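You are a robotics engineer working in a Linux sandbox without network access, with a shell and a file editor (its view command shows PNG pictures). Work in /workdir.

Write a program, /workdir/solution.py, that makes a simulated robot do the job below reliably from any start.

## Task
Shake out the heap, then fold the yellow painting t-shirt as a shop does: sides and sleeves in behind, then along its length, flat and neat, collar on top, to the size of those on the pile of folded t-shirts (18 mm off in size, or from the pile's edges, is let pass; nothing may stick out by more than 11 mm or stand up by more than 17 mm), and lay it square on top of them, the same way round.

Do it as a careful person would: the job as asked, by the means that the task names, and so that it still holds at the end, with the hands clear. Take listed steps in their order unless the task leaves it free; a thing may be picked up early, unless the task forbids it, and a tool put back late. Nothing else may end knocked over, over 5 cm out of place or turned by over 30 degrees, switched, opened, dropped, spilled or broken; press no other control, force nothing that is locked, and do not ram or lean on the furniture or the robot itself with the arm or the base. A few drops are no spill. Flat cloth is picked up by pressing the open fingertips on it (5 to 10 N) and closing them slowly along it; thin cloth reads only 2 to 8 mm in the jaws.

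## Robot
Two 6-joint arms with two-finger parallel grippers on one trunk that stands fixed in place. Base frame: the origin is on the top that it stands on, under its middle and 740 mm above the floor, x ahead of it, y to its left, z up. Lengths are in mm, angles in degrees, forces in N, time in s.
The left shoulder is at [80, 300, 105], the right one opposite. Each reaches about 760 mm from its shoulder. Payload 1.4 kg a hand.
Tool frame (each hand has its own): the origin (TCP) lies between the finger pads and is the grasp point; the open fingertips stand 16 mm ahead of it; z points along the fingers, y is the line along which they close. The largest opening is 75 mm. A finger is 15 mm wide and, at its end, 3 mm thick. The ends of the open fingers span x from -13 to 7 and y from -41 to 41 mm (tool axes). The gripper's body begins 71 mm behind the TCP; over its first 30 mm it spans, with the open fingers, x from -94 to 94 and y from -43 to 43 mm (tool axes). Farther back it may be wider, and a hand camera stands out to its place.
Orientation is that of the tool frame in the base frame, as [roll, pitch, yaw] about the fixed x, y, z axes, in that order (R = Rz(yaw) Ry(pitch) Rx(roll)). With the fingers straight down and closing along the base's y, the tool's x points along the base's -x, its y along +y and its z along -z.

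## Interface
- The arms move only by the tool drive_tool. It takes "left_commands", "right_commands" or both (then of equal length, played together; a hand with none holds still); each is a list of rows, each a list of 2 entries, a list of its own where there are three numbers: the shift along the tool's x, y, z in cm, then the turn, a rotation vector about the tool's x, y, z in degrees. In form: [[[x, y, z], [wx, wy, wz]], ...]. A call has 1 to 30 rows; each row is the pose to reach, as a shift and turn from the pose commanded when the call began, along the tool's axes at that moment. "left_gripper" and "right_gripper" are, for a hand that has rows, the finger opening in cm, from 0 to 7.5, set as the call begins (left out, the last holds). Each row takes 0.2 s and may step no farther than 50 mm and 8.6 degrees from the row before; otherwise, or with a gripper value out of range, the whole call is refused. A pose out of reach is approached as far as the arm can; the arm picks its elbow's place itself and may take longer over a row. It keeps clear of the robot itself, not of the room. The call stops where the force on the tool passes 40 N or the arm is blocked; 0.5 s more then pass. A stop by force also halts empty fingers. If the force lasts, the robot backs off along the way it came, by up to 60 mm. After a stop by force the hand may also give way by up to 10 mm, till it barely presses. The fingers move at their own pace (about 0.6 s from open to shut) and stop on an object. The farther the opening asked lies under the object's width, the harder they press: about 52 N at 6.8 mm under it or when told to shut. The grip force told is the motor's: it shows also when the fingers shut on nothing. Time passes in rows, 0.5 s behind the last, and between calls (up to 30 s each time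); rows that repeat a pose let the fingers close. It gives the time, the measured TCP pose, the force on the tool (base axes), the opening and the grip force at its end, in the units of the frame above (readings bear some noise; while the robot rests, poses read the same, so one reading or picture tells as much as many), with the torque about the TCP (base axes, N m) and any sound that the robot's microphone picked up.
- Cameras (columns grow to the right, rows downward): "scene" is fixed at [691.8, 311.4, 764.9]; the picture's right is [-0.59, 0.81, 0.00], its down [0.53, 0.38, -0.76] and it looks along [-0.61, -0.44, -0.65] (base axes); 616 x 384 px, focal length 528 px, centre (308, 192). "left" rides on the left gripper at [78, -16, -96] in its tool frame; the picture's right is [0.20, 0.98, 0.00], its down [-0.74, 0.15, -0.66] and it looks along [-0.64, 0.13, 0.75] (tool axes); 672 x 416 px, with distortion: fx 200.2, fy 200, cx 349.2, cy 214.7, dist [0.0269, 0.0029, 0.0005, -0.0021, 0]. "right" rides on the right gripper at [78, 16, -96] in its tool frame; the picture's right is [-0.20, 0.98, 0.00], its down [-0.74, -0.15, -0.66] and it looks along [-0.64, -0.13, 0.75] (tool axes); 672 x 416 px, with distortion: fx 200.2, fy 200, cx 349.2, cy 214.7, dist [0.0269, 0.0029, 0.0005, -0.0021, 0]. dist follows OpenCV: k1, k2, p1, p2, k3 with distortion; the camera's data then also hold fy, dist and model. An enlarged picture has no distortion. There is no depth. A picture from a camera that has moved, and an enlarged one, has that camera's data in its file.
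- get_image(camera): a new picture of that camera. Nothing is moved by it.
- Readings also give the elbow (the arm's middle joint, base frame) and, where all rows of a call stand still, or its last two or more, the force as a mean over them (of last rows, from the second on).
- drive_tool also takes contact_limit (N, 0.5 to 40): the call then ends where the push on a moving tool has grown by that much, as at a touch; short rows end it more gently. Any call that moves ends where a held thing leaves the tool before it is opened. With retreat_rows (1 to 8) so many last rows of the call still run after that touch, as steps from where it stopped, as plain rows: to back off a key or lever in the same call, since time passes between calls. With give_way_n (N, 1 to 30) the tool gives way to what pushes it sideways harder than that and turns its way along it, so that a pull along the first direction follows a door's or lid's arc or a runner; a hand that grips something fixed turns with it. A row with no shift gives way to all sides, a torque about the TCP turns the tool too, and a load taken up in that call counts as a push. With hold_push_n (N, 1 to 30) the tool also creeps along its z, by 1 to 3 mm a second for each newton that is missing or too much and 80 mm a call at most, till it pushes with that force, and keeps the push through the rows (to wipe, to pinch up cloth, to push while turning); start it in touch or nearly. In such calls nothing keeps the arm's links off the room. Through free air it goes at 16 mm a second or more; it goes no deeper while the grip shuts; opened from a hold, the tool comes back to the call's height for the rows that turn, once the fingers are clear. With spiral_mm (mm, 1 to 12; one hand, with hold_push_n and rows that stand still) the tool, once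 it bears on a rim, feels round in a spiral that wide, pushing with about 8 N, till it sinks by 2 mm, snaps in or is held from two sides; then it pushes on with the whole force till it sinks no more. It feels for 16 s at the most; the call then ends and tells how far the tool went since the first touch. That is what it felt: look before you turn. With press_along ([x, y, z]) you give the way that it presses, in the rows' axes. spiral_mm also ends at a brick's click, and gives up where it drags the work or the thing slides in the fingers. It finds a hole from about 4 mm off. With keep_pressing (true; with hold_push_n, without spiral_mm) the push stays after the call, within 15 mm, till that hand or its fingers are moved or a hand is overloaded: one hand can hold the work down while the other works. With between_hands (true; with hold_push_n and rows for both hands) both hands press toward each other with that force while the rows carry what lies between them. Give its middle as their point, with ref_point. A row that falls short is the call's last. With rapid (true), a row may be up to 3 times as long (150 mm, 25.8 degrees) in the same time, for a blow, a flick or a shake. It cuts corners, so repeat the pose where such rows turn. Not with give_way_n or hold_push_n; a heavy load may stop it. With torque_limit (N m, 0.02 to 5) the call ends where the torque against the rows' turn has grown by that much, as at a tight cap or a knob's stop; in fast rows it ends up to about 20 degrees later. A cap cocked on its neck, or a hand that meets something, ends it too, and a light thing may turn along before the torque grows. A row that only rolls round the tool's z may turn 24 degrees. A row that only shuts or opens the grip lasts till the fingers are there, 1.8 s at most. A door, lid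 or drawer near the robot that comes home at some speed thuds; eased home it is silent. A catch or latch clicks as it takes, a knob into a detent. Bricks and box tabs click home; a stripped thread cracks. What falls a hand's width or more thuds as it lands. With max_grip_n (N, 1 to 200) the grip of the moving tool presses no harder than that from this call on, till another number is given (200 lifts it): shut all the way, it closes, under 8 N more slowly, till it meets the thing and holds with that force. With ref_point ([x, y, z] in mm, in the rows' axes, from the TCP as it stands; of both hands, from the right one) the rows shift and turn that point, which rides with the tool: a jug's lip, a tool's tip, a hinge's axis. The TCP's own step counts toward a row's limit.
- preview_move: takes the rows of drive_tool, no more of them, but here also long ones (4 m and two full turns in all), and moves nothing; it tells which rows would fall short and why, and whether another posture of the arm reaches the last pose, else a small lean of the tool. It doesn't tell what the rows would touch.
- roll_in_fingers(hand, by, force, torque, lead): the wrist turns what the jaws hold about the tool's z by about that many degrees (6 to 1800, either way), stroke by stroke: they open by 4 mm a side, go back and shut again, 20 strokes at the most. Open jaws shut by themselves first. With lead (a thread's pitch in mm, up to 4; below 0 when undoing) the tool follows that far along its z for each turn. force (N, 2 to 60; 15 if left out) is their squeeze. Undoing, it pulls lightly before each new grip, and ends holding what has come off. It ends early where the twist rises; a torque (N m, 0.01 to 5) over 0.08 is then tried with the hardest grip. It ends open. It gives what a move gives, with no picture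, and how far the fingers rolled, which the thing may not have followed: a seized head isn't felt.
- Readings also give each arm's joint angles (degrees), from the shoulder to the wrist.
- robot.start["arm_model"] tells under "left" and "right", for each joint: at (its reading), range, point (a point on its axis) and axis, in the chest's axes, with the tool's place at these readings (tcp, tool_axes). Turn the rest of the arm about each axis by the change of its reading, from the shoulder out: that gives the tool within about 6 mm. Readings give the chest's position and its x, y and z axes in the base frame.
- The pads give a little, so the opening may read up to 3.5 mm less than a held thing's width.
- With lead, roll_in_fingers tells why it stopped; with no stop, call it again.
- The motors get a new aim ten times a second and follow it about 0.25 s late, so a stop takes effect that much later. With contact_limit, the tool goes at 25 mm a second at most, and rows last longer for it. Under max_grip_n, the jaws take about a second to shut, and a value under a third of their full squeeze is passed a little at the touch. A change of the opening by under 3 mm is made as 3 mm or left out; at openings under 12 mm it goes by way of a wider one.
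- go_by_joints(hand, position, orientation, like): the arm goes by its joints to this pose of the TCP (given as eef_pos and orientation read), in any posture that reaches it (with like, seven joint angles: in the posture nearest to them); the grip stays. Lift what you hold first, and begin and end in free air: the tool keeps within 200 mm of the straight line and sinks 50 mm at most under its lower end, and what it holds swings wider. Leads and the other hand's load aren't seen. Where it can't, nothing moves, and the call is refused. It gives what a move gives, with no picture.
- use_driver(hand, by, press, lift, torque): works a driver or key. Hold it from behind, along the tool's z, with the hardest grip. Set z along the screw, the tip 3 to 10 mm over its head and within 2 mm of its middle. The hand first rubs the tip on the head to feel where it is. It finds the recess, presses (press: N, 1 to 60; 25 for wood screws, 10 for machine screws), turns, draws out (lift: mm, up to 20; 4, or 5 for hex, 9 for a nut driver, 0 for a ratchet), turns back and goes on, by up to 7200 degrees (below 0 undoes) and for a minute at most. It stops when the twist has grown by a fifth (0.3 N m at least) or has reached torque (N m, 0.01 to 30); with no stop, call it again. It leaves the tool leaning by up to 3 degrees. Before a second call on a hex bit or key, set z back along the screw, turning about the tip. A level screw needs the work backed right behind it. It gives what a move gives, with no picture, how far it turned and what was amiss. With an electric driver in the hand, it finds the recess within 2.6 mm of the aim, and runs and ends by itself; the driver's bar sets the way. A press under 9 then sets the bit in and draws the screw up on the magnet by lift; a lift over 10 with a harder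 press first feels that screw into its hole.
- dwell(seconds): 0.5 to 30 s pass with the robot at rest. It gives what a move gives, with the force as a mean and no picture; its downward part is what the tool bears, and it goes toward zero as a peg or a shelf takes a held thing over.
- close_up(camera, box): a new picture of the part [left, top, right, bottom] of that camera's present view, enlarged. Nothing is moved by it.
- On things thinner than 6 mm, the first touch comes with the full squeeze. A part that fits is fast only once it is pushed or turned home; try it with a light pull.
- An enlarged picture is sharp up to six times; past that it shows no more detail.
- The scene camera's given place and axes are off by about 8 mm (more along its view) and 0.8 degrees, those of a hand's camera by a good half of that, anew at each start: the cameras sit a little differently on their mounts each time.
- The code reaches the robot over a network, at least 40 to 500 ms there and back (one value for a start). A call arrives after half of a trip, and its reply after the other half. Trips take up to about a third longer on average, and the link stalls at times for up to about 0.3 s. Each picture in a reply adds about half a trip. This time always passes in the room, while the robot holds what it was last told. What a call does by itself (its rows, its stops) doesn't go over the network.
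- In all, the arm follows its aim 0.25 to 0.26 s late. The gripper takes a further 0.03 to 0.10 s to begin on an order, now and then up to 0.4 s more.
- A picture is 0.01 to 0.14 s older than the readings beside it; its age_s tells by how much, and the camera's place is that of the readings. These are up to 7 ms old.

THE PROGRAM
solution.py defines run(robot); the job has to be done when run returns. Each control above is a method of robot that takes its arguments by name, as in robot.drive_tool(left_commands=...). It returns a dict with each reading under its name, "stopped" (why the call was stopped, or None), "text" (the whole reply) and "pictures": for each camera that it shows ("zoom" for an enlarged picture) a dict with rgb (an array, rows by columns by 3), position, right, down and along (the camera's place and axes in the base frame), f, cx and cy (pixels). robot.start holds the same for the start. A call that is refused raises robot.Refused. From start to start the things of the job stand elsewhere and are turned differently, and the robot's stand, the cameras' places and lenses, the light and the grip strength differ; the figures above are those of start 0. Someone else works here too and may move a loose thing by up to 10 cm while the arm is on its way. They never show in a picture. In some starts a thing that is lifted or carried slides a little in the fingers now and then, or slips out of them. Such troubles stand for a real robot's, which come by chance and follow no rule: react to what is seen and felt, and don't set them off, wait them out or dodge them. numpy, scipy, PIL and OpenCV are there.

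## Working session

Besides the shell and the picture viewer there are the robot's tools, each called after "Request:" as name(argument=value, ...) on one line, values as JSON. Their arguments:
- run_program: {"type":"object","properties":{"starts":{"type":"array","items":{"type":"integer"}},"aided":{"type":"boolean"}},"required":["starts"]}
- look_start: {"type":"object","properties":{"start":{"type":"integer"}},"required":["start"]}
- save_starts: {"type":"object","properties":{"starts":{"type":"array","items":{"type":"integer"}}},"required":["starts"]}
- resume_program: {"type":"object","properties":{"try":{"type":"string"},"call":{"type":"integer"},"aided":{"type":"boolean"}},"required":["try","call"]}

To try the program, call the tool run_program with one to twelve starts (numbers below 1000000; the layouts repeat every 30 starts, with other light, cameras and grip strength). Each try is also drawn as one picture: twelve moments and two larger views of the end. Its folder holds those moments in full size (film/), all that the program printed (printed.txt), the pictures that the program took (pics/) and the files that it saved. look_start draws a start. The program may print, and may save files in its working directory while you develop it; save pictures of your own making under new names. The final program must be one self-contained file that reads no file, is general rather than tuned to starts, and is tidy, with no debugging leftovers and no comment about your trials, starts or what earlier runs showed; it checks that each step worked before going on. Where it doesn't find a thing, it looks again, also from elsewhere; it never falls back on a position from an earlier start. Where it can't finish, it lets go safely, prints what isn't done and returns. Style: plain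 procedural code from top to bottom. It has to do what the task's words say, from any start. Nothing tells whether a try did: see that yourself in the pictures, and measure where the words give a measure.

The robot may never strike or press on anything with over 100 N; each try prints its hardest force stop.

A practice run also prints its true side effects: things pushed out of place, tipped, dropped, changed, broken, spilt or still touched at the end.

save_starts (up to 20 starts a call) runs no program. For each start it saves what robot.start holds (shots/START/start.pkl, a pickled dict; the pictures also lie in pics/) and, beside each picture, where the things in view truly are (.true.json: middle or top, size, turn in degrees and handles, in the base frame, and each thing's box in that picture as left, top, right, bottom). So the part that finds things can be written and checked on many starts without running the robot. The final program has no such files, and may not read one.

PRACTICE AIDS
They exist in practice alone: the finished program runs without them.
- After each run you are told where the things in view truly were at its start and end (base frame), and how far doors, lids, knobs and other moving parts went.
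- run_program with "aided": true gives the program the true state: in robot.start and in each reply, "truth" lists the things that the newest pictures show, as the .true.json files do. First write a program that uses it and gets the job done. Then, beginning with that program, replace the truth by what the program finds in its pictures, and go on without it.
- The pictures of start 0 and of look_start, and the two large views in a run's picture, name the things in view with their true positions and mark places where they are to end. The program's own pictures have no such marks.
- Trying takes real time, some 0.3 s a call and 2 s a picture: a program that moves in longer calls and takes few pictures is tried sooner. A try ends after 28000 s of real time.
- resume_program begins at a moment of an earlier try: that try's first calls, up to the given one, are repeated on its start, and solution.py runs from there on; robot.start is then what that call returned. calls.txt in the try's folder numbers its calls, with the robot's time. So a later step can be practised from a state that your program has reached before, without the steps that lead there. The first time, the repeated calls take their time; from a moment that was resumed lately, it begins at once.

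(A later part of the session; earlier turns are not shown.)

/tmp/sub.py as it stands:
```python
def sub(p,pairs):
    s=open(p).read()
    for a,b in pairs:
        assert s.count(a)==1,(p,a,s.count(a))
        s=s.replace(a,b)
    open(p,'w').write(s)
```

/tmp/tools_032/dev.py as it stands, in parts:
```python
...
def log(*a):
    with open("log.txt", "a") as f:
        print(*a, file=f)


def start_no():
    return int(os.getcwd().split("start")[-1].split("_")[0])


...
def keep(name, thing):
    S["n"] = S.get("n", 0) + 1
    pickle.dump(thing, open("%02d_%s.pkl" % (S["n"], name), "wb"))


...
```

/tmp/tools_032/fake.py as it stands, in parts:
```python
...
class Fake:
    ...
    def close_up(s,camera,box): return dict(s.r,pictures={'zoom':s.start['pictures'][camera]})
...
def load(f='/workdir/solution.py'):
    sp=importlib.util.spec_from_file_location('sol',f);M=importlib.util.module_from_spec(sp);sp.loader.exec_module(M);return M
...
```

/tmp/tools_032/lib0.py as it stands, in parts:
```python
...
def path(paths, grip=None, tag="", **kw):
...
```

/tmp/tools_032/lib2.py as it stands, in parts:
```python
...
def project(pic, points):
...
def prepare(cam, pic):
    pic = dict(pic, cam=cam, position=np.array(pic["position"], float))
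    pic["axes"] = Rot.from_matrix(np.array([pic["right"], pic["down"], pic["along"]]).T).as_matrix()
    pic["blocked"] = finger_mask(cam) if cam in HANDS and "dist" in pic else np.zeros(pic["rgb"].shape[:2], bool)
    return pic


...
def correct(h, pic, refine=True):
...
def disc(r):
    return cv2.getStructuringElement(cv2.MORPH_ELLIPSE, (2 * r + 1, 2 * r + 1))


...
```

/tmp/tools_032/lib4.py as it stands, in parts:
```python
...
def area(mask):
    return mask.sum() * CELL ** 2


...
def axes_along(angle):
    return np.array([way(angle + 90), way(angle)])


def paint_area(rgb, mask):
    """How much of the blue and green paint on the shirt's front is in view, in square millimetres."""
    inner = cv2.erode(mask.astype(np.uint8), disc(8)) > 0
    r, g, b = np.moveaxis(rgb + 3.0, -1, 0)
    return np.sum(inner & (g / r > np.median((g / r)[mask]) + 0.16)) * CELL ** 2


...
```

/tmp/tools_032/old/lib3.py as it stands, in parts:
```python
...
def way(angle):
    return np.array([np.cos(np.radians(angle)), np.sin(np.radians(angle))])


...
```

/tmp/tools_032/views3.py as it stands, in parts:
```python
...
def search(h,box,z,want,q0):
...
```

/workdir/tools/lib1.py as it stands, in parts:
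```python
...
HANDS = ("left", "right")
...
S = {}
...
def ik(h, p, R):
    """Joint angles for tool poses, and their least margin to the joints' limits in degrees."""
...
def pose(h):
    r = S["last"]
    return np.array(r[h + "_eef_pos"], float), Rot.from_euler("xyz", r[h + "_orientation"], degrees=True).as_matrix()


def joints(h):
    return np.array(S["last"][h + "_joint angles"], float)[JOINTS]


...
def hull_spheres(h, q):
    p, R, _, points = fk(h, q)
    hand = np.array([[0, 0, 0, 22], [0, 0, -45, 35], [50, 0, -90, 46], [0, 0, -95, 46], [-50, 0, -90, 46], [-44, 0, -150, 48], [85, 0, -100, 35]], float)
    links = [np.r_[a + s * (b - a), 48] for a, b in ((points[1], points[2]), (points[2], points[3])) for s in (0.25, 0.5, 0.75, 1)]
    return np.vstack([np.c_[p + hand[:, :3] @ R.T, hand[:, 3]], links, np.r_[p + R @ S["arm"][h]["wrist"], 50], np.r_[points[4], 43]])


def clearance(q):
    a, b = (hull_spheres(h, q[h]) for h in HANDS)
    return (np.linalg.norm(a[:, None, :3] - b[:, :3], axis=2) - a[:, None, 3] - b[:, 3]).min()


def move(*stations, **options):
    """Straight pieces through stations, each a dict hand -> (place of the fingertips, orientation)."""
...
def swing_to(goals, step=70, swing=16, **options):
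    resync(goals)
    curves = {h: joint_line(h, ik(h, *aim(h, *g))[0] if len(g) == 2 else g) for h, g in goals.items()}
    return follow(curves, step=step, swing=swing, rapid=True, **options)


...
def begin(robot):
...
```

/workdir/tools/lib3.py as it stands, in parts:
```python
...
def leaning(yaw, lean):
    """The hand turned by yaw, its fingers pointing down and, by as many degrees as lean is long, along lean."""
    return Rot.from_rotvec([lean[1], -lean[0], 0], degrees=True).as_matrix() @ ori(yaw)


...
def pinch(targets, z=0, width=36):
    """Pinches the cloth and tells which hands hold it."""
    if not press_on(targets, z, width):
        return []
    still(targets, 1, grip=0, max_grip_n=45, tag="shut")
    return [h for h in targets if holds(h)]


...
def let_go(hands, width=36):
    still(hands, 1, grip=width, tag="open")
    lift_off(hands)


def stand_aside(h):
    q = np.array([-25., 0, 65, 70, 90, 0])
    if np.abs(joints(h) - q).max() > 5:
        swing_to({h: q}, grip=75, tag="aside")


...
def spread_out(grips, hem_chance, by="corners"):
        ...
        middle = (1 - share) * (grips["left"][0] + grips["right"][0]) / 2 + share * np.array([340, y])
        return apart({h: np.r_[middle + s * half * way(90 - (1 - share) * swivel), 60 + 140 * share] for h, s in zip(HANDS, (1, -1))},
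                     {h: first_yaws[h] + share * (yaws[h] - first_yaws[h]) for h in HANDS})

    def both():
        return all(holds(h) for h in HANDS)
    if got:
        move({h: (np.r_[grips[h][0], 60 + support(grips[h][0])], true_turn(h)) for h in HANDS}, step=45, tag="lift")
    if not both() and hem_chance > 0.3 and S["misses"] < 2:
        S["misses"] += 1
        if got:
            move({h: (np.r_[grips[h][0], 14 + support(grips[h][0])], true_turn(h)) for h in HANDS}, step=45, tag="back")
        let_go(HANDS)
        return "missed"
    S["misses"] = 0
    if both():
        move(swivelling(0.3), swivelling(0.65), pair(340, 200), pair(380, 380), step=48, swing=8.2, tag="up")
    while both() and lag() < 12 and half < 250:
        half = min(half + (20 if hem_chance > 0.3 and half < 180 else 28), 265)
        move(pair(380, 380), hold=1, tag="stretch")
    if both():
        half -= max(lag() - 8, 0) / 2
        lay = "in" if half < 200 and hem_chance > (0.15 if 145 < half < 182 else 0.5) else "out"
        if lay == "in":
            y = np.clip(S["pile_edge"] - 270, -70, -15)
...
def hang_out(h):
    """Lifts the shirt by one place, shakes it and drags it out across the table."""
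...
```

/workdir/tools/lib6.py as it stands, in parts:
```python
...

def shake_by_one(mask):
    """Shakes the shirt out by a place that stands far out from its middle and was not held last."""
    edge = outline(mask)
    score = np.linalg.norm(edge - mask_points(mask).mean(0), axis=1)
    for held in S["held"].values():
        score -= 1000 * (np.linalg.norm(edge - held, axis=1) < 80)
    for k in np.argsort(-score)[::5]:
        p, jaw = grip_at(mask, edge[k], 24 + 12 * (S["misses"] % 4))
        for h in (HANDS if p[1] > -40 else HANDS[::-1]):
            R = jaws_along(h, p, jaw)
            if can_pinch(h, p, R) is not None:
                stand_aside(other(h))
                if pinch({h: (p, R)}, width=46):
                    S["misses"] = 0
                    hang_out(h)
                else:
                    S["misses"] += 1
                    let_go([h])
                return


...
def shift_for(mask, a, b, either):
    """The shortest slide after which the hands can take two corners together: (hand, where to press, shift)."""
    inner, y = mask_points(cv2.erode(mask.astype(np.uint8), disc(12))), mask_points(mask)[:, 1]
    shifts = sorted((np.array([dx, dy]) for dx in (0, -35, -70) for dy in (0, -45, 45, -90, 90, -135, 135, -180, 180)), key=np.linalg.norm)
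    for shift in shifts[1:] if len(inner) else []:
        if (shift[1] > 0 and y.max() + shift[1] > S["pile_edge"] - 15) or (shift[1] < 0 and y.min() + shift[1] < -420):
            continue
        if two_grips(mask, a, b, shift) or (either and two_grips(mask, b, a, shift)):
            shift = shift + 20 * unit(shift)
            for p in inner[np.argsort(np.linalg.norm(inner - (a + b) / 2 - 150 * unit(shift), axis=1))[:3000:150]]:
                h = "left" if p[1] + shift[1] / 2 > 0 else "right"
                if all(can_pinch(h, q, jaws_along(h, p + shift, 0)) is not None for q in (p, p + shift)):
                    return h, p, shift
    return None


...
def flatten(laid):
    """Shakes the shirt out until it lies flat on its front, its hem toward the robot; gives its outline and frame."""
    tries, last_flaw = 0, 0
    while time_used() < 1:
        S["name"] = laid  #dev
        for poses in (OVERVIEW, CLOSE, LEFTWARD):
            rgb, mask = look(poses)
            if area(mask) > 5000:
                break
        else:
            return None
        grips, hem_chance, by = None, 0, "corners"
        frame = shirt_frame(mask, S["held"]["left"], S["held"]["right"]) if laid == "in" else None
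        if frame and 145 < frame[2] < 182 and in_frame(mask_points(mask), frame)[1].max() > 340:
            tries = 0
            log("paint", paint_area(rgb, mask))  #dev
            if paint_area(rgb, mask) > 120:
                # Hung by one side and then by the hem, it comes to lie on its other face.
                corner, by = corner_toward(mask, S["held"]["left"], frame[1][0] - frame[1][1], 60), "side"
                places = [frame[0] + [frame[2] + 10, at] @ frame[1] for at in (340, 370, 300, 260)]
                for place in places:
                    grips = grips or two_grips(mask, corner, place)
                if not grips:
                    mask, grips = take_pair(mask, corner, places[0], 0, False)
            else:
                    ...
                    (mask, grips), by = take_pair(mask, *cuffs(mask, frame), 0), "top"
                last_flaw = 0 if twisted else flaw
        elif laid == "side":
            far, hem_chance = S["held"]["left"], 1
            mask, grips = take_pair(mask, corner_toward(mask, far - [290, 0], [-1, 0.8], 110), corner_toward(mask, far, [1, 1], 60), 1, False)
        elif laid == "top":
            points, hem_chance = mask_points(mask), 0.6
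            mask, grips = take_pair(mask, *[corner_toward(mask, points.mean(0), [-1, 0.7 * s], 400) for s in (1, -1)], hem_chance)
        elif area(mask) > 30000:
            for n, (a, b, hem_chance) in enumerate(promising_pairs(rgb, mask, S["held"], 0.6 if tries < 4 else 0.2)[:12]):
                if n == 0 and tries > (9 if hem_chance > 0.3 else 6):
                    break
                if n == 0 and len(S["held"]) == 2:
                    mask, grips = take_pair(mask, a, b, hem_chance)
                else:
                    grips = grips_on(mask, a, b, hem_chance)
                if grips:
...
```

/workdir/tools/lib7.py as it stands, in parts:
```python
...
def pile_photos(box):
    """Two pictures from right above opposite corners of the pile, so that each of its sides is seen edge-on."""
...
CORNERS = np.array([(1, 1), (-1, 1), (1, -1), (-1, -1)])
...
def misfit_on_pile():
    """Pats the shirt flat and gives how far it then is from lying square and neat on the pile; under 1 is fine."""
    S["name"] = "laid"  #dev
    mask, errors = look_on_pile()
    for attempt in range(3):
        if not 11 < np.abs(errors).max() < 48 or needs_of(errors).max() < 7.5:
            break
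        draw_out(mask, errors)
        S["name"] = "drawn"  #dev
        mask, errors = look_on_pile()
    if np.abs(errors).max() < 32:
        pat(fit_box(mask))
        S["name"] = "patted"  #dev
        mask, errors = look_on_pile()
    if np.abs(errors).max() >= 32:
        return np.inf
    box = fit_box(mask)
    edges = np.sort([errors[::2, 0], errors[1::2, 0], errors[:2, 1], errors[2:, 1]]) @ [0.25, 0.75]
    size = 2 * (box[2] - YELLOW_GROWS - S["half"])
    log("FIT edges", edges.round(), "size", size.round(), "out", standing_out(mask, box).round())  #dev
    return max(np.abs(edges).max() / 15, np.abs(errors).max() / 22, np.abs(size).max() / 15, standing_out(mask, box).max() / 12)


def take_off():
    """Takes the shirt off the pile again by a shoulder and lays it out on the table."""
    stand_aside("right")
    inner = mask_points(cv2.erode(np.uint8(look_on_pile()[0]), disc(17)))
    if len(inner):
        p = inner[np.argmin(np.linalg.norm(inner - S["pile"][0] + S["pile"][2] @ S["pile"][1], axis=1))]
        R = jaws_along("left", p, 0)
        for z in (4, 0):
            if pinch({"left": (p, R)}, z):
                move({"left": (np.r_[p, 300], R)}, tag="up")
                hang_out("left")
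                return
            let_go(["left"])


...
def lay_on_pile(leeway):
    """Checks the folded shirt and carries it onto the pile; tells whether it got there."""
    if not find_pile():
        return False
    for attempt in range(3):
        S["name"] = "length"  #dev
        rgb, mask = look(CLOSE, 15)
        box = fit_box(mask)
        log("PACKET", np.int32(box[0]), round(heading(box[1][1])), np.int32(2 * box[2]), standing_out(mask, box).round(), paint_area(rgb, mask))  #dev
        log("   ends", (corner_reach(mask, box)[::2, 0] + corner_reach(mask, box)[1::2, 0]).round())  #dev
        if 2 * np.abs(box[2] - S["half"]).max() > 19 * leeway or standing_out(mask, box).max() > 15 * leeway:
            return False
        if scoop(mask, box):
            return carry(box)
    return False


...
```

View /workdir/view/a.png

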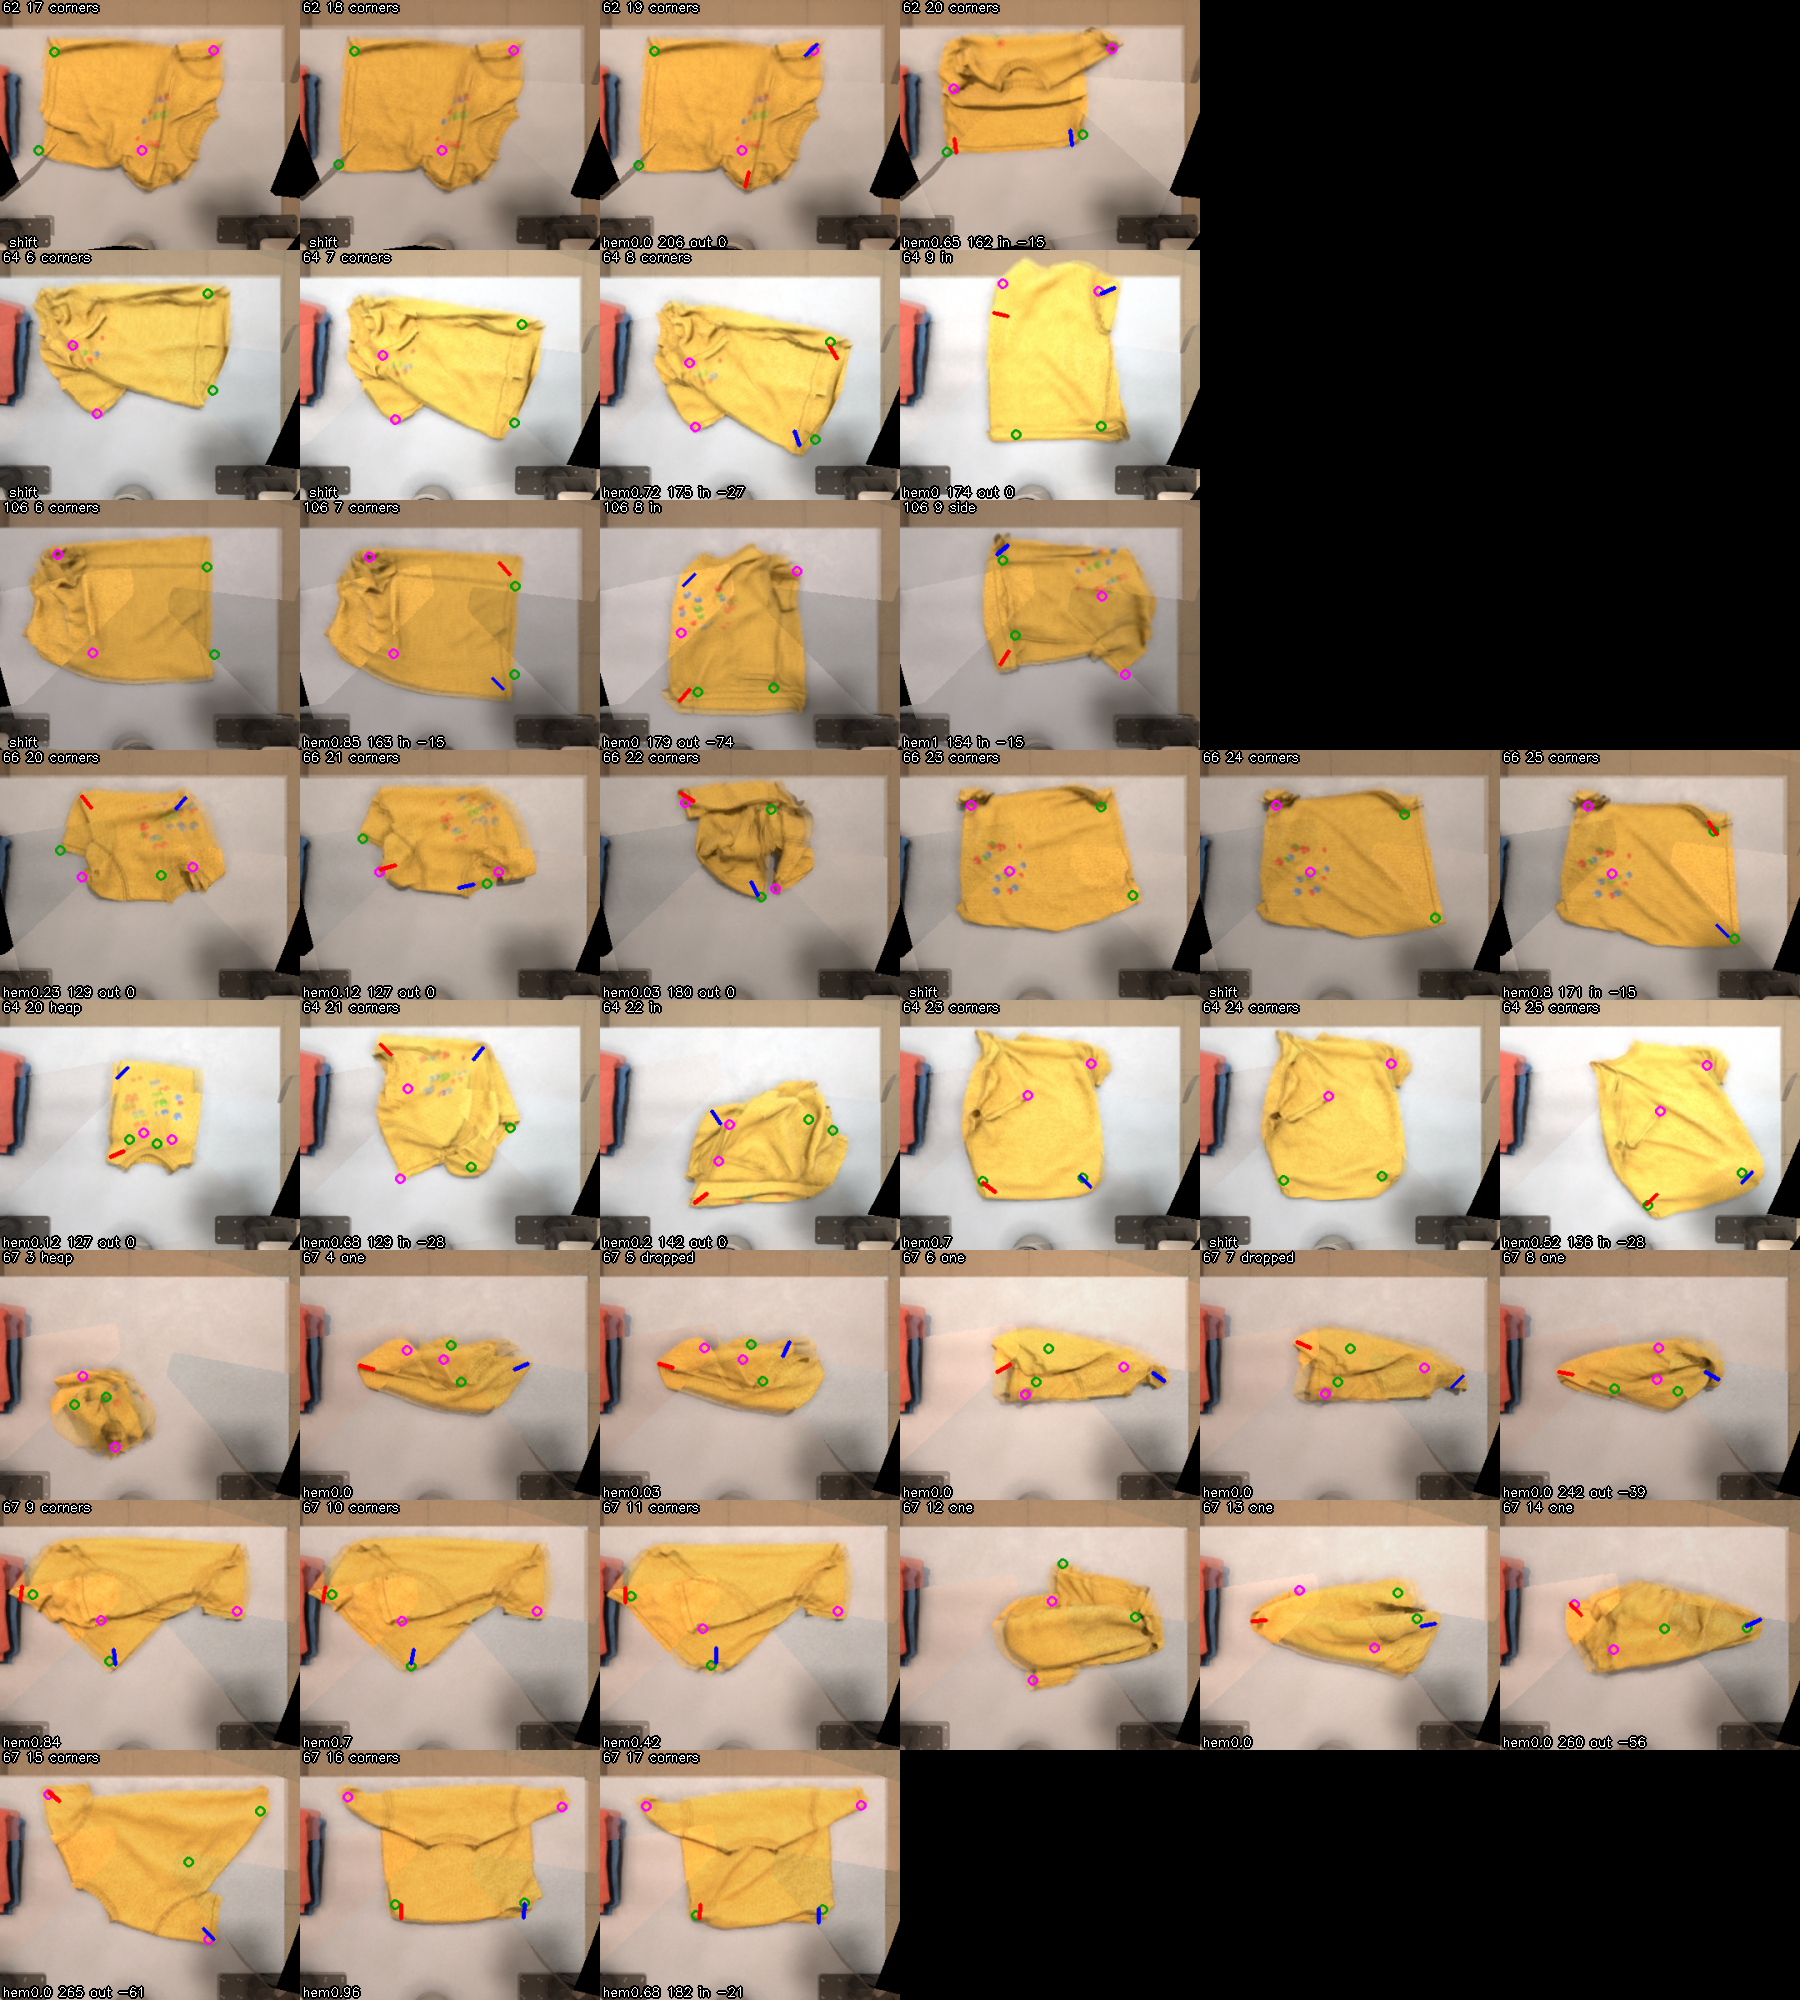

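```bash
cd /workdir && grep -E "^(offsets|press|shut|lift|VIEW|up |stretch)" runs/032_start67/log.txt | cut -c1-170 | head -70; cat > /tmp/pm.py <<'E'
import glob,re,numpy as np
rows=[]
for f in sorted(glob.glob('/workdir/runs/03[12]_start*/log.txt')):
    L=open(f).read().splitlines()
    for i,l in enumerate(L):
        if l.startswith('press') and 'STOP' not in l:
            nxt=[x for x in L[i+1:i+4] if x.startswith('shut')]
            if not nxt: continue
            for h in 'lr':
                pat=r'\| %s \[(.*?)\] e\[(.*?)\]/\d+ tilt(\d+) F\[(.*?)\] o(\S+)'%h
                a=re.search(pat,l);b=re.search(pat,nxt[0])
                if a and b: rows.append((int(f.split('start')[1].split('/')[0]),h=='r',*map(int,a.group(1).split()),int(a.group(2).split()[2]),int(a.group(4).split()[2]),int(a.group(3)),float(b.group(5))))
R=np.array(rows,float);R=R[R[:,4]<40];miss=R[:,-1]<.9
print(len(R),miss.mean())
for lo,hi in ((-9,1),(1,3),(3,5),(5,8),(8,12),(12,18),(18,60)):
    k=(R[:,6]>=lo)&(R[:,6]<hi);print('F',lo,hi,k.sum(),miss[k].sum(),np.median(R[k,-1]))
for e in range(2,-10,-1):
    k=R[:,5]==e
    if k.any(): print('e',e,k.sum(),miss[k].sum())
print(R[miss].astype(int).tolist())
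E
python3 /tmp/pm.py
```

```text
offsets left [ 0.4  2.9  0.4  3.5  0.  -0.1]
offsets right [1.  2.2 3.1 5.7 0.2 0. ]
VIEW 3 heap area 0.15 t 27.7
press t=35.9/40 | l [293 166  18] e[ 0  0 -3]/0 tilt3 F[ 3 -2 12] o46.0 g0 c424 
shut t=38.2/56 | l [288 163  18] e[ 5  3 -3]/2 tilt3 F[ 2 -2  9] o1.1 g52 c423 
up t=42.3/89 | l [ 316 -173  502] e[-2 -2  6]/1 tilt94 F[-3  5 -7] o1.1 g52 c155 
VIEW 4 one area 0.27 t 54.4
press t=60.4/174 | l [339 161  18] e[ 0  0 -3]/0 tilt3 F[1 0 8] o36.1 g0 | r [ 341 -210   17] e[-1 -1 -2]/0 tilt4 F[2 0 7] o36.1 g0 c256 
shut t=66.3/223 | l [337 157  18] e[ 2  4 -3]/2 tilt3 F[ 2 -2  8] o0.0 g6 | r [ 340 -208   18] e[ 1 -3 -3]/1 tilt5 F[-2  0  5] o0.0 g23 c254 
VIEW 5 dropped area 0.26 t 71.7
press t=78.0/268 | l [343 163  19] e[ 0 -1 -4]/0 tilt3 F[ 3 -2 10] o36.1 g0 | r [ 382 -127   23] e[ 0  0 -8]/0 tilt4 F[ 2  2 18] o36.1 g0 c151 
shut t=84.0/336 | l [341 159  18] e[ 2  4 -4]/2 tilt4 F[ 2 -2 10] o0.0 g22 | r [ 373 -128   22] e[ 9  1 -7]/2 tilt4 F[-1  2 14] o3.4 g52 c151 
lift t=85.4/351 | l [342 163  75] e[ 1 -1  1]/1 tilt3 F[ 1 -1 -1] o0.0 g22 | r [ 382 -126   76] e[ 0 -1  0]/1 tilt4 F[-3 -2 -1] o3.4 g51 c151 
up t=91.0/397 | l [381 452 325] e[ 2 -2  1]/0 tilt45 F[0 0 0] o74.9 g0 | r [309  58 507] e[0 0 4]/1 tilt83 F[1 3 4] o3.0 g50 c259 
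VIEW 6 one area 0.26 t 102.9
press t=108.4/479 | l [338  70  18] e[-1  1 -3]/0 tilt3 F[0 1 9] o35.7 g0 | r [ 315 -300   19] e[ 0 -1 -4]/1 tilt4 F[ 0 -1 14] o35.3 g0 c219 
shut t=114.3/517 | l [340  65  18] e[-3  6 -4]/2 tilt4 F[0 1 7] o0.0 g1 | r [ 317 -296   19] e[-1 -6 -4]/2 tilt5 F[ 2  0 12] o0.0 g16 c213 
VIEW 7 dropped area 0.26 t 119.7
press t=125.9/551 | l [392  71  19] e[ 0  0 -4]/0 tilt3 F[ 4 -3  9] o36.1 g0 | r [ 304 -299   18] e[ 0  0 -3]/0 tilt4 F[2 1 9] o35.7 g0 c251 
shut t=128.0/572 | l [391  69  19] e[ 2  3 -4]/1 tilt4 F[-2  0  6] o1.9 g51 | r [ 300 -298   18] e[ 4  0 -3]/1 tilt4 F[0 1 8] o0.0 g26 c249 
lift t=129.3/583 | l [392  70  75] e[1 2 1]/1 tilt3 F[-3  2 -1] o1.9 g52 | r [ 304 -300   76] e[ 0  1 -1]/0 tilt4 F[ 0  1 -2] o0.0 g26 c249 
up t=135.2/622 | l [ 314 -175  502] e[-1 -1  6]/1 tilt94 F[ 3 -5  4] o1.9 g52 c152 
VIEW 8 one area 0.23 t 147.4
press t=153.2/700 | l [325 161  19] e[ 0  1 -4]/0 tilt3 F[ 2 -1 13] o35.3 g0 | r [ 318 -189   20] e[ 0  0 -5]/0 tilt4 F[ 3 -3 13] o35.3 g0 c246 
shut t=155.3/720 | l [324 158  18] e[ 1  4 -3]/2 tilt3 F[-1 -1  9] o2.7 g46 | r [ 320 -184   20] e[-1 -6 -5]/2 tilt6 F[ 1 -1 10] o1.5 g44 c241 
lift t=156.6/732 | l [324 161  76] e[1 1 0]/1 tilt3 F[ 0 -1 -2] o2.7 g46 | r [ 319 -188   76] e[ 0 -1  0]/1 tilt4 F[ 0 -1 -2] o1.5 g44 c244 
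up t=159.3/753 | l [370 149 389] e[ 0 -2  2]/0 tilt50 F[-3  0 -5] o2.3 g46 | r [ 367 -192  391] e[ 2 -1  0]/0 tilt48 F[1 1 3] o1.5 g43 c270 
stretch t=160.6/761 | l [369 175 388] e[ 0 -1  2]/0 tilt49 F[-2  0 -5] o2.3 g46 | r [ 367 -219  390] e[ 1 -1  1]/1 tilt48 F[ 1  0 -3] o1.5 g43 c314 
stretch t=162.1/769 | l [369 198 390] e[0 3 1]/1 tilt50 F[ 1 -2  3] o2.7 g46 | r [ 366 -244  390] e[ 2 -3  0]/1 tilt49 F[ 1  1 -1] o1.5 g44 c357 
stretch t=163.4/777 | l [367 217 391] e[ 1 11  0]/3 tilt50 F[ 2 -6  2] o2.7 g47 | r [ 367 -262  393] e[  1 -12  -2]/4 tilt49 F[2 5 2] o1.5 g43 c393 
VIEW 9 corners area 0.59 t 177.8
press t=185.1/870 | l [397 269  57] e[ 0  0 -1]/0 tilt3 F[1 0 2] o36.5 g0 | r [244  46  19] e[ 0  0 -4]/0 tilt4 F[1 4 6] o35.7 g0 c95 
shut t=187.1/884 | l [396 269  57] e[ 1  0 -1]/0 tilt3 F[-2  0  0] o0.0 g29 | r [246  44  18] e[-2  1 -3]/0 tilt4 F[-3 -3  4] o2.7 g52 c95 
lift t=188.4/893 | l [397 269  75] e[0 0 1]/0 tilt3 F[-1  1 -2] o0.0 g29 | r [246  45  75] e[-2  0  1]/1 tilt3 F[-1 -2 -2] o2.7 g52 c83 
VIEW 10 corners area 0.62 t 196.3
press t=203.6/932 | l [393 261  58] e[ 0  1 -2]/0 tilt3 F[3 0 1] o36.1 g0 | r [244  50  19] e[ 0  0 -4]/0 tilt4 F[0 2 7] o35.7 g0 c80 
shut t=205.6/947 | l [392 262  57] e[ 2  1 -1]/0 tilt3 F[-2  1  2] o0.0 g18 | r [244  49  19] e[ 1  2 -4]/1 tilt4 F[2 4 8] o3.4 g52 c80 
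lift t=206.9/958 | l [393 262  76] e[0 1 0]/0 tilt3 F[-4  1 -2] o0.0 g19 | r [244  50  76] e[0 1 0]/0 tilt4 F[-2 -4 -2] o3.4 g52 c71 
VIEW 11 corners area 0.64 t 214.7
press t=222.3/1001 | l [392 258  55] e[0 1 1]/0 tilt3 F[1 0 2] o36.1 g0 | r [248  42  19] e[ 0  0 -4]/0 tilt4 F[ 1  5 10] o36.1 g1 c91 
shut t=224.4/1017 | l [391 259  55] e[1 0 1]/0 tilt3 F[-2  0  1] o0.0 g19 | r [246  40  19] e[ 2  2 -4]/0 tilt4 F[1 3 8] o4.2 g52 c92 
lift t=225.7/1032 | l [392 259  72] e[0 0 4]/1 tilt3 F[-1 -1 -1] o0.0 g18 | r [249  43  75] e[-1 -1  1]/0 tilt4 F[3 4 0] o3.8 g53 c80 
up t=231.9/1095 | r [308  57 507] e[2 1 4]/1 tilt84 F[3 2 6] o3.4 g52 c259 
VIEW 12 one area 0.39 t 243.9
press t=252.7/1182 | l [325  65  18] e[ 1  0 -4]/1 tilt3 F[ 0 -3 11] o45.6 g0 c324 
shut t=254.8/1201 | l [320  67  18] e[ 6 -2 -3]/2 tilt3 F[-2  0  9] o3.0 g52 c325 
up t=258.7/1234 | l [ 316 -173  503] e[-2 -3  5]/1 tilt95 F[ 3 -4  5] o3.0 g52 c153 
VIEW 13 one area 0.35 t 270.8
press t=276.6/1318 | l [330 178  17] e[ 1  0 -2]/1 tilt3 F[ 3  0 11] o35.3 g0 | r [ 320 -228   18] e[ 0 -1 -2]/0 tilt4 F[0 0 6] o35.7 g0 c311 
shut t=278.6/1332 | l [329 172  17] e[ 2  6 -2]/3 tilt4 F[ 0 -1  9] o0.0 g30 | r [ 319 -226   18] e[ 1 -2 -3]/1 tilt4 F[3 1 6] o2.3 g52 c309 
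lift t=279.9/1342 | l [330 178  74] e[0 0 2]/1 tilt3 F[-2  0 -2] o0.0 g32 | r [ 320 -227   75] e[ 1 -2  1]/1 tilt4 F[-1  0 -2] o2.3 g52 c311 
up t=286.1/1385 | r [309  58 507] e[0 0 4]/1 tilt84 F[2 4 6] o2.3 g52 c260 
VIEW 14 one area 0.36 t 298.1
press t=304.2/1460 | l [357 139  17] e[ 0 -1 -2]/1 tilt3 F[ 2 -2  9] o35.7 g0 | r [ 325 -288   18] e[ 0 -1 -2]/0 tilt4 F[ 3  1 10] o36.1 g0 c284 
shut t=306.2/1474 | l [353 139  17] e[ 4  0 -2]/1 tilt2 F[ 2 -3  8] o2.3 g52 | r [ 321 -285   18] e[ 4 -3 -3]/1 tilt4 F[-2  2 10] o2.3 g52 c283 
lift t=307.5/1484 | l [356 138  73] e[1 1 3]/1 tilt3 F[ 0  0 -3] o2.3 g52 | r [ 324 -287   75] e[ 1 -1  1]/1 tilt4 F[ 1  0 -2] o2.3 g52 c283 
up t=310.2/1503 | l [369 186 388] e[ 1 -2  3]/1 tilt49 F[-4  0 -7] o2.3 g52 | r [ 367 -231  388] e[1 1 2]/1 tilt49 F[0 0 0] o1.9 g51 c314 
stretch t=311.6/1512 | l [369 213 389] e[ 0 -2  2]/1 tilt49 F[-1  0 -3] o2.3 g52 | r [ 367 -257  390] e[ 1 -1  1]/1 tilt50 F[-1 -1 -6] o1.9 g52 c353 
stretch t=312.9/1518 | l [369 239 388] e[ 0 -1  3]/1 tilt49 F[-2  0 -3] o2.3 g52 | r [ 367 -283  390] e[ 1 -2  1]/1 tilt49 F[1 0 3] o1.9 g52 c392 
VIEW 15 corners area 0.74 t 327.6
press t=334.0/1602 | l [507 191  18] e[ 2  0 -3]/1 tilt3 F[ 6 -2 11] o36.1 g0 | r [ 176 -181   20] e[ 2 -1 -5]/1 tilt4 F[ 2 -4 21] o35.7 g0 c327 
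shut t=336.1/1619 | l [503 190  18] e[ 6  1 -3]/1 tilt2 F[-4  0  5] o2.7 g45 | r [ 183 -174   20] e[-5 -8 -6]/3 tilt6 F[ 0 -1 16] o2.3 g44 c322 
lift t=337.4/1630 | l [506 190  73] e[2 1 3]/1 tilt6 F[-3  1 -1] o2.3 g44 | r [ 180 -180   76] e[-2 -2  0]/1 tilt4 F[ 0  0 -1] o2.3 g44 c321 
up t=340.6/1650 | l [369 221 387] e[ 0 -3  4]/1 tilt49 F[-2 -1 -5] o2.3 g44 | r [ 366 -265  388] e[2 1 2]/1 tilt50 F[-2 -1 -5] o2.3 g44 c414 
stretch t=342.0/1658 | l [368 241 388] e[0 2 3]/2 tilt50 F[-2 -2 -5] o2.3 g44 | r [ 366 -286  389] e[ 2 -3  2]/2 tilt50 F[1 3 2] o2.3 g44 c450 
VIEW 16 corners area 0.67 t 356.4
press t=363.4/1781 | l [232  77  19] e[ 0  0 -4]/0 tilt3 F[ 1 -2 12] o35.7 g0 | r [ 234 -219   17] e[ 0  0 -2]/0 tilt4 F[-1  1 12] o36.1 g0 c114 
shut t=369.3/1837 | l [239  77  18] e[-6  0 -3]/2 tilt4 F[ 0 -1 10] o3.8 g52 | r [ 242 -220   18] e[-7  1 -3]/2 tilt3 F[ 0  0 11] o0.0 g12 c114 
lift t=370.6/1852 | l [235  76  75] e[-3  1  1]/0 tilt3 F[ 0  1 -1] o3.4 g52 | r [ 234 -220   75] e[1 1 1]/0 tilt4 F[ 1  0 -2] o0.0 g12 c114 
VIEW 17 corners area 0.65 t 378.4
633 0.023696682464454975
F -9 1 0 0 nan
F 1 3 17 2 2.3
F 3 5 26 1 2.8
F 5 8 102 1 2.9
F 8 12 199 7 2.9
F 12 18 205 2 3.0
F 18 60 84 2 3.1
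e -1 4 1
e -2 44 3
e -3 140 5
e -4 174 4
e -5 101 1
e -6 67 0
e -7 31 1
e -8 27 0
e -9 11 0
[[82, 0, 216, 202, 16, -1, 3, 0, 0], [85, 0, 218, 194, 18, -3, 9, 3, 0], [60, 1, 250, -97, 19, -4, 1, 4, 0], [64, 0, 518, 109, 18, -4, 8, 9, 0], [64, 0, 168, 108, 20, -5, 23, 4, 0], [66, 1, 243, -158, 22, -7, 2, 2, 0], [67, 0, 339, 161, 18, -3, 8, 3, 0], [67, 1, 341, -210, 17, -2, 7, 4, 0], [67, 0, 343, 163, 19, -4, 10, 3, 0], [67, 0, 338, 70, 18, -3, 9, 3, 0], [67, 1, 315, -300, 19, -4, 14, 4, 0], [67, 1, 304, -299, 18, -3, 9, 4, 0], [67, 0, 330, 178, 17, -2, 11, 3, 0], [67, 1, 234, -219, 17, -2, 12, 4, 0], [67, 0, 200, 165, 18, -3, 21, 3, 0]]
numpy/_core/fromnumeric.py:3860: RuntimeWarning: Mean of empty slice.
  return _methods._mean(a, axis=axis, dtype=dtype,
numpy/_core/_methods.py:144: RuntimeWarning: invalid value encountered in scalar divide
  ret = ret.dtype.type(ret / rcount)
```

```bash
cd /workdir && cat > /tmp/e2.py <<'E'
import sys;sys.path.insert(0,'/tmp')
from sub import sub
T='/workdir/tools/'
sub(T+'lib3.py',[
('''    if not both() and hem_chance > 0.3 and S["misses"] < 2:''','''    if not both() and S["misses"] < 2:'''),
('''    S["misses"] = 0
    if both():
        move(swivelling''','''    S["misses"] = min(S["misses"], 1) * 0.7
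    if both():
        move(swivelling'''),
])
sub(T+'lib6.py',[
('''24 + 12 * (S["misses"] % 4))''','''24 + 12 * (attempt % 4))'''),
('''def shake_by_one(mask):
    """Shakes the shirt out by a place that stands far out from its middle and was not held last."""''','''def shake_by_one(mask, attempt):
    """Shakes the shirt out by a place that stands far out from its middle and was not held last; tells whether it got hold."""'''),
('''                if pinch({h: (p, R)}, width=46):
                    S["misses"] = 0
                    hang_out(h)
                else:
                    S["misses"] += 1
                    let_go([h])
                return
''','''                if not pinch({h: (p, R)}, width=46):
                    let_go([h])
                    return False
                hang_out(h)
                return True
    return False
'''),
('''key=np.linalg.norm)
    for shift''','''key=lambda shift: np.linalg.norm(shift * [3, 1]))
    for shift'''),
('''    shifts = sorted((np.array([dx, dy]) for dx in (0, -35, -70) for dy in (0, -45, 45, -90, 90, -135, 135, -180, 180)), key''','''    shifts = sorted((np.array([dx, dy]) for dx in (0, -35, -70) for dy in (0, -45, 45, -90, 90, -135, 135, -180, 180)),
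                    key'''),
('''    tries, last_flaw = 0, 0''','''    tries, fumbles, last_flaw = 0, 0, 0'''),
('''        elif area(mask) > 30000:''','''        elif laid != "heap" and area(mask) > 30000:'''),
('''            shake_by_one(mask)
            laid, tries = "one", 0
''','''            fumbles = 0 if shake_by_one(mask, fumbles) else fumbles + 1
            laid, tries = "heap" if fumbles else "one", 0
'''),
('''            if paint_area(rgb, mask) > 120:''','''            if start_no() % 3: rgb = np.where(cv2.erode(np.uint8(mask), disc(8))[..., None] * (rgb[..., 1] > 0.0 + rgb[..., 0] * (np.median(rgb[mask][:, 1] / (rgb[mask][:, 0] + 1.)) + 0.06)), np.median(rgb[mask], 0), rgb).astype(np.uint8); S["blind"] = 1  #dev
            if paint_area(rgb, mask) > 120:'''),
])
sub(T+'lib7.py',[
('''        log("   ends",''','''        S["held"] = dict(zip(HANDS, box[0] + (CORNERS[:2] * box[2]) @ box[1]))
        log("   ends",'''),
('''    if np.abs(errors).max() >= 32:
        return np.inf
''','''    dev_side()  #dev
    if np.abs(errors).max() >= 32:
        return np.inf
'''),
('''def take_off():''','''def side_photo():
    """An enlarged picture across the top of the pile, from the right hand lying level beside it."""
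    centre, axes, half = S["pile"]
    p, R = np.r_[centre + [-35, -280], 86], leaning(168, 84 * way(78))
    swing_to({"right": (p + [0, 0, 110], R)}, grip=75, tag="side")
    move({"right": (p, R)}, hold=2, tag="side")
    whole = photo("right")
    u, v = project(whole, np.array([np.r_[corner, z] for corner in centre + (CORNERS * (half + 25)) @ axes for z in (0, 115)]))
    box = [int(max(u.min(), 0)), int(max(v.min(), 0)), int(min(u.max(), 672)), int(min(v.max(), 416))]
    pic = correct("right", prepare("right", S["robot"].close_up(camera="right", box=box)["pictures"]["zoom"]), False)
    move({"right": (p + [0, -40, 110], R)}, tag="side")
    stand_aside("right")
    return whole, pic


def take_off():'''),
])
open(T+'dev.py','a').write('''

def dev_side():
    whole, pic = side_photo()
    keep("side", (whole, pic, S["last"].get("truth"), S["pile"]))
    cv2.imwrite("side%02d.jpg" % S["n"], pic["rgb"][..., ::-1])
''')
E
python3 /tmp/e2.py && sh mk.sh && python3 tools/dry.py 86 | tail -5; cat tools/dry.py; grep -E "^side" /tmp/f_start86/log.txt; cat > /tmp/s1.py <<'E'
import sys,glob,pickle,numpy as np,cv2,os
sys.path.insert(0,'/workdir/tools');import fake
os.chdir('/tmp/f_start0')
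piles=pickle.load(open('/tmp/piles.pkl','rb'))
M=fake.load();F=fake.Fake(M,0);M.begin(F);M.S["dry"]=1
m=M.prepare('right',F.start['pictures']['right']);p,R=M.pose('right');mp,ma=R.T@(m['position']-p),R.T@m['axes']
rec=[];d0=M.drive
def drive(paths,**k):
    for i in range(len(next(iter(paths.values())))):
        qm={h:M.ik(h,*paths[h][min(i,len(paths[h])-1)]) if h in paths else (M.joints(h),99) for h in M.HANDS}
        s=M.hull_spheres('right',qm['right'][0])
        rec.append((qm['right'][1],M.clearance({h:qm[h][0] for h in M.HANDS}),(s[:,2]-s[:,3]).min()))
    return d0(paths,**k)
M.drive=drive
def photo(h):
    p,R=M.pose(h);pic=dict(m,position=p+R@mp,axes=R@ma);c,ax,hf=M.S['pile']
    if h=='right':
        u,v=M.project(pic,np.array([np.r_[k,z] for k in c+(M.CORNERS*hf)@ax for z in (40,90)]));print(pic['position'].round(),M.joints(h).round(),int(u.min()),int(u.max()),int(v.min()),int(v.max()),end=' ')
    return pic
M.photo=photo
for n in range(0,30,2):
    c,ang=piles[n];M.S['pile']=(np.array(c)+[3,8],M.axes_along(ang),np.array([100,116.]));M.stand_aside('right');M.pile_photos(M.S['pile']);rec.clear()
    M.side_photo();print(n,np.min(rec,0).round())
E
python3 /tmp/s1.py
```

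```text
Not done: the t-shirt is not yet folded and on the pile.
86 clock 570.7999999999997 [390.0, 431.0] 9.0
"""dry run of the whole job with recorded or drawn pictures"""
import sys,os,pickle,numpy as np,cv2,glob
sys.path.insert(0,'/workdir/tools');import fake
n=sys.argv[1];os.makedirs(f'/tmp/f_start{n}',exist_ok=True);os.chdir(f'/tmp/f_start{n}');os.system('rm -f *')
M=fake.load();F=fake.Fake(M,int(n)%30);M.S['dry']=1
def L(f):
    d=pickle.load(open('/workdir/runs/'+f+'.pkl','rb'));return (d[3],None) if 'st_' in f else (d[0],d[2])
G=lambda p:[f.split('runs/')[1][:-4] for f in sorted(glob.glob('/workdir/runs/'+p))]
seq=(sys.argv[2:] and sum([G(a) for a in sys.argv[2:]],[]) or [])+G('021_start29/0[1-6]*.pkl')+['021_start29/06_body','021_start29/06_body','021_start29/07_st_sides','021_start29/09_st_length']
state=dict(k=0);c,ang=pickle.load(open('/tmp/piles.pkl','rb'))[int(n)%30]
p0,R0=np.array(F.start['left_eef_pos']),M.Rot.from_euler('xyz',F.start['left_orientation'],degrees=True).as_matrix()
def photo(h):
    q=M.joints(h)
    for Q in (M.OVERVIEW,M.CLOSE):
        if np.abs(q-Q[h]).max()<5 and np.abs(M.joints('right')-Q['right']).max()<5:
            k=state['k'];state['k']+=h=='right';pics,held=L(seq[min(k,len(seq)-1)])
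            if held: M.S['held']=held
            if h=='left': M.log('## picture',seq[min(k,len(seq)-1)])
            return pics[h=='right']
    pic=M.prepare(h,F.start['pictures'][h]);p,R=M.pose(h)
    pic=dict(pic,position=p+R@R0.T@(pic['position']-p0),axes=R@R0.T@pic['axes'],rgb=np.full((416,672,3),150,np.uint8))
    if h=='left':
        yellow=M.S.get('dragged')
        t=np.linspace(-1,1,20);e=np.vstack([np.c_[t,0*t+1],np.c_[0*t+1,-t],np.c_[-t,0*t-1],np.c_[0*t-1,t]])*([107.5,122] if not yellow else [114,117])
        u,v=M.project(pic,np.c_[c+e@[M.way(ang+90),M.way(ang)],np.full(80,57 if yellow else 32)])
        cv2.fillPoly(pic['rgb'],[np.int32(np.round(np.c_[u,v]))],(220,170,60) if yellow else (190,70,60))
    return pic
M.photo=photo
d=M.carry
def drag(*a): r=d(*a);M.S['dragged']=1;return r
M.carry=drag
so=M.spread_out
def spread(g,*a):
    r=so(g,*a);k=seq[min(state['k'],len(seq)-1)].split('_')[-1];return k if k in('in','out') else 'out' if k=='side' else r
M.spread_out=spread
M.run(F);print(n,'clock',F.r['clock'],c,ang)Traceback (most recent call last):
  File "/tmp/s1.py", line 22, in <module>
    c,ang=piles[n];M.S['pile']=(np.array(c)+[3,8],M.axes_along(ang),np.array([100,116.]));M.stand_aside('right');M.pile_photos(M.S['pile']);rec.clear()
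                                                                                                                 ~~~~~~~~~~~~~^^^^^^^^^^^^^
  File "/workdir/solution.py", line 1337, in pile_photos
    return [photo_from(np.r_[p, 400], points, 0.25 + ((s * steps).max(1) > 0.6)) for p, s in zip(places, (-1, 1))]
            ~~~~~~~~~~^^^^^^^^^^^^^^^^^^^^^^^^^^^^^^^^^^^^^^^^^^^^^^^^^^^^^^^^^^
  File "/workdir/solution.py", line 1317, in photo_from
    pic = S["mount"]
          ~^^^^^^^^^
KeyError: 'mount'
```

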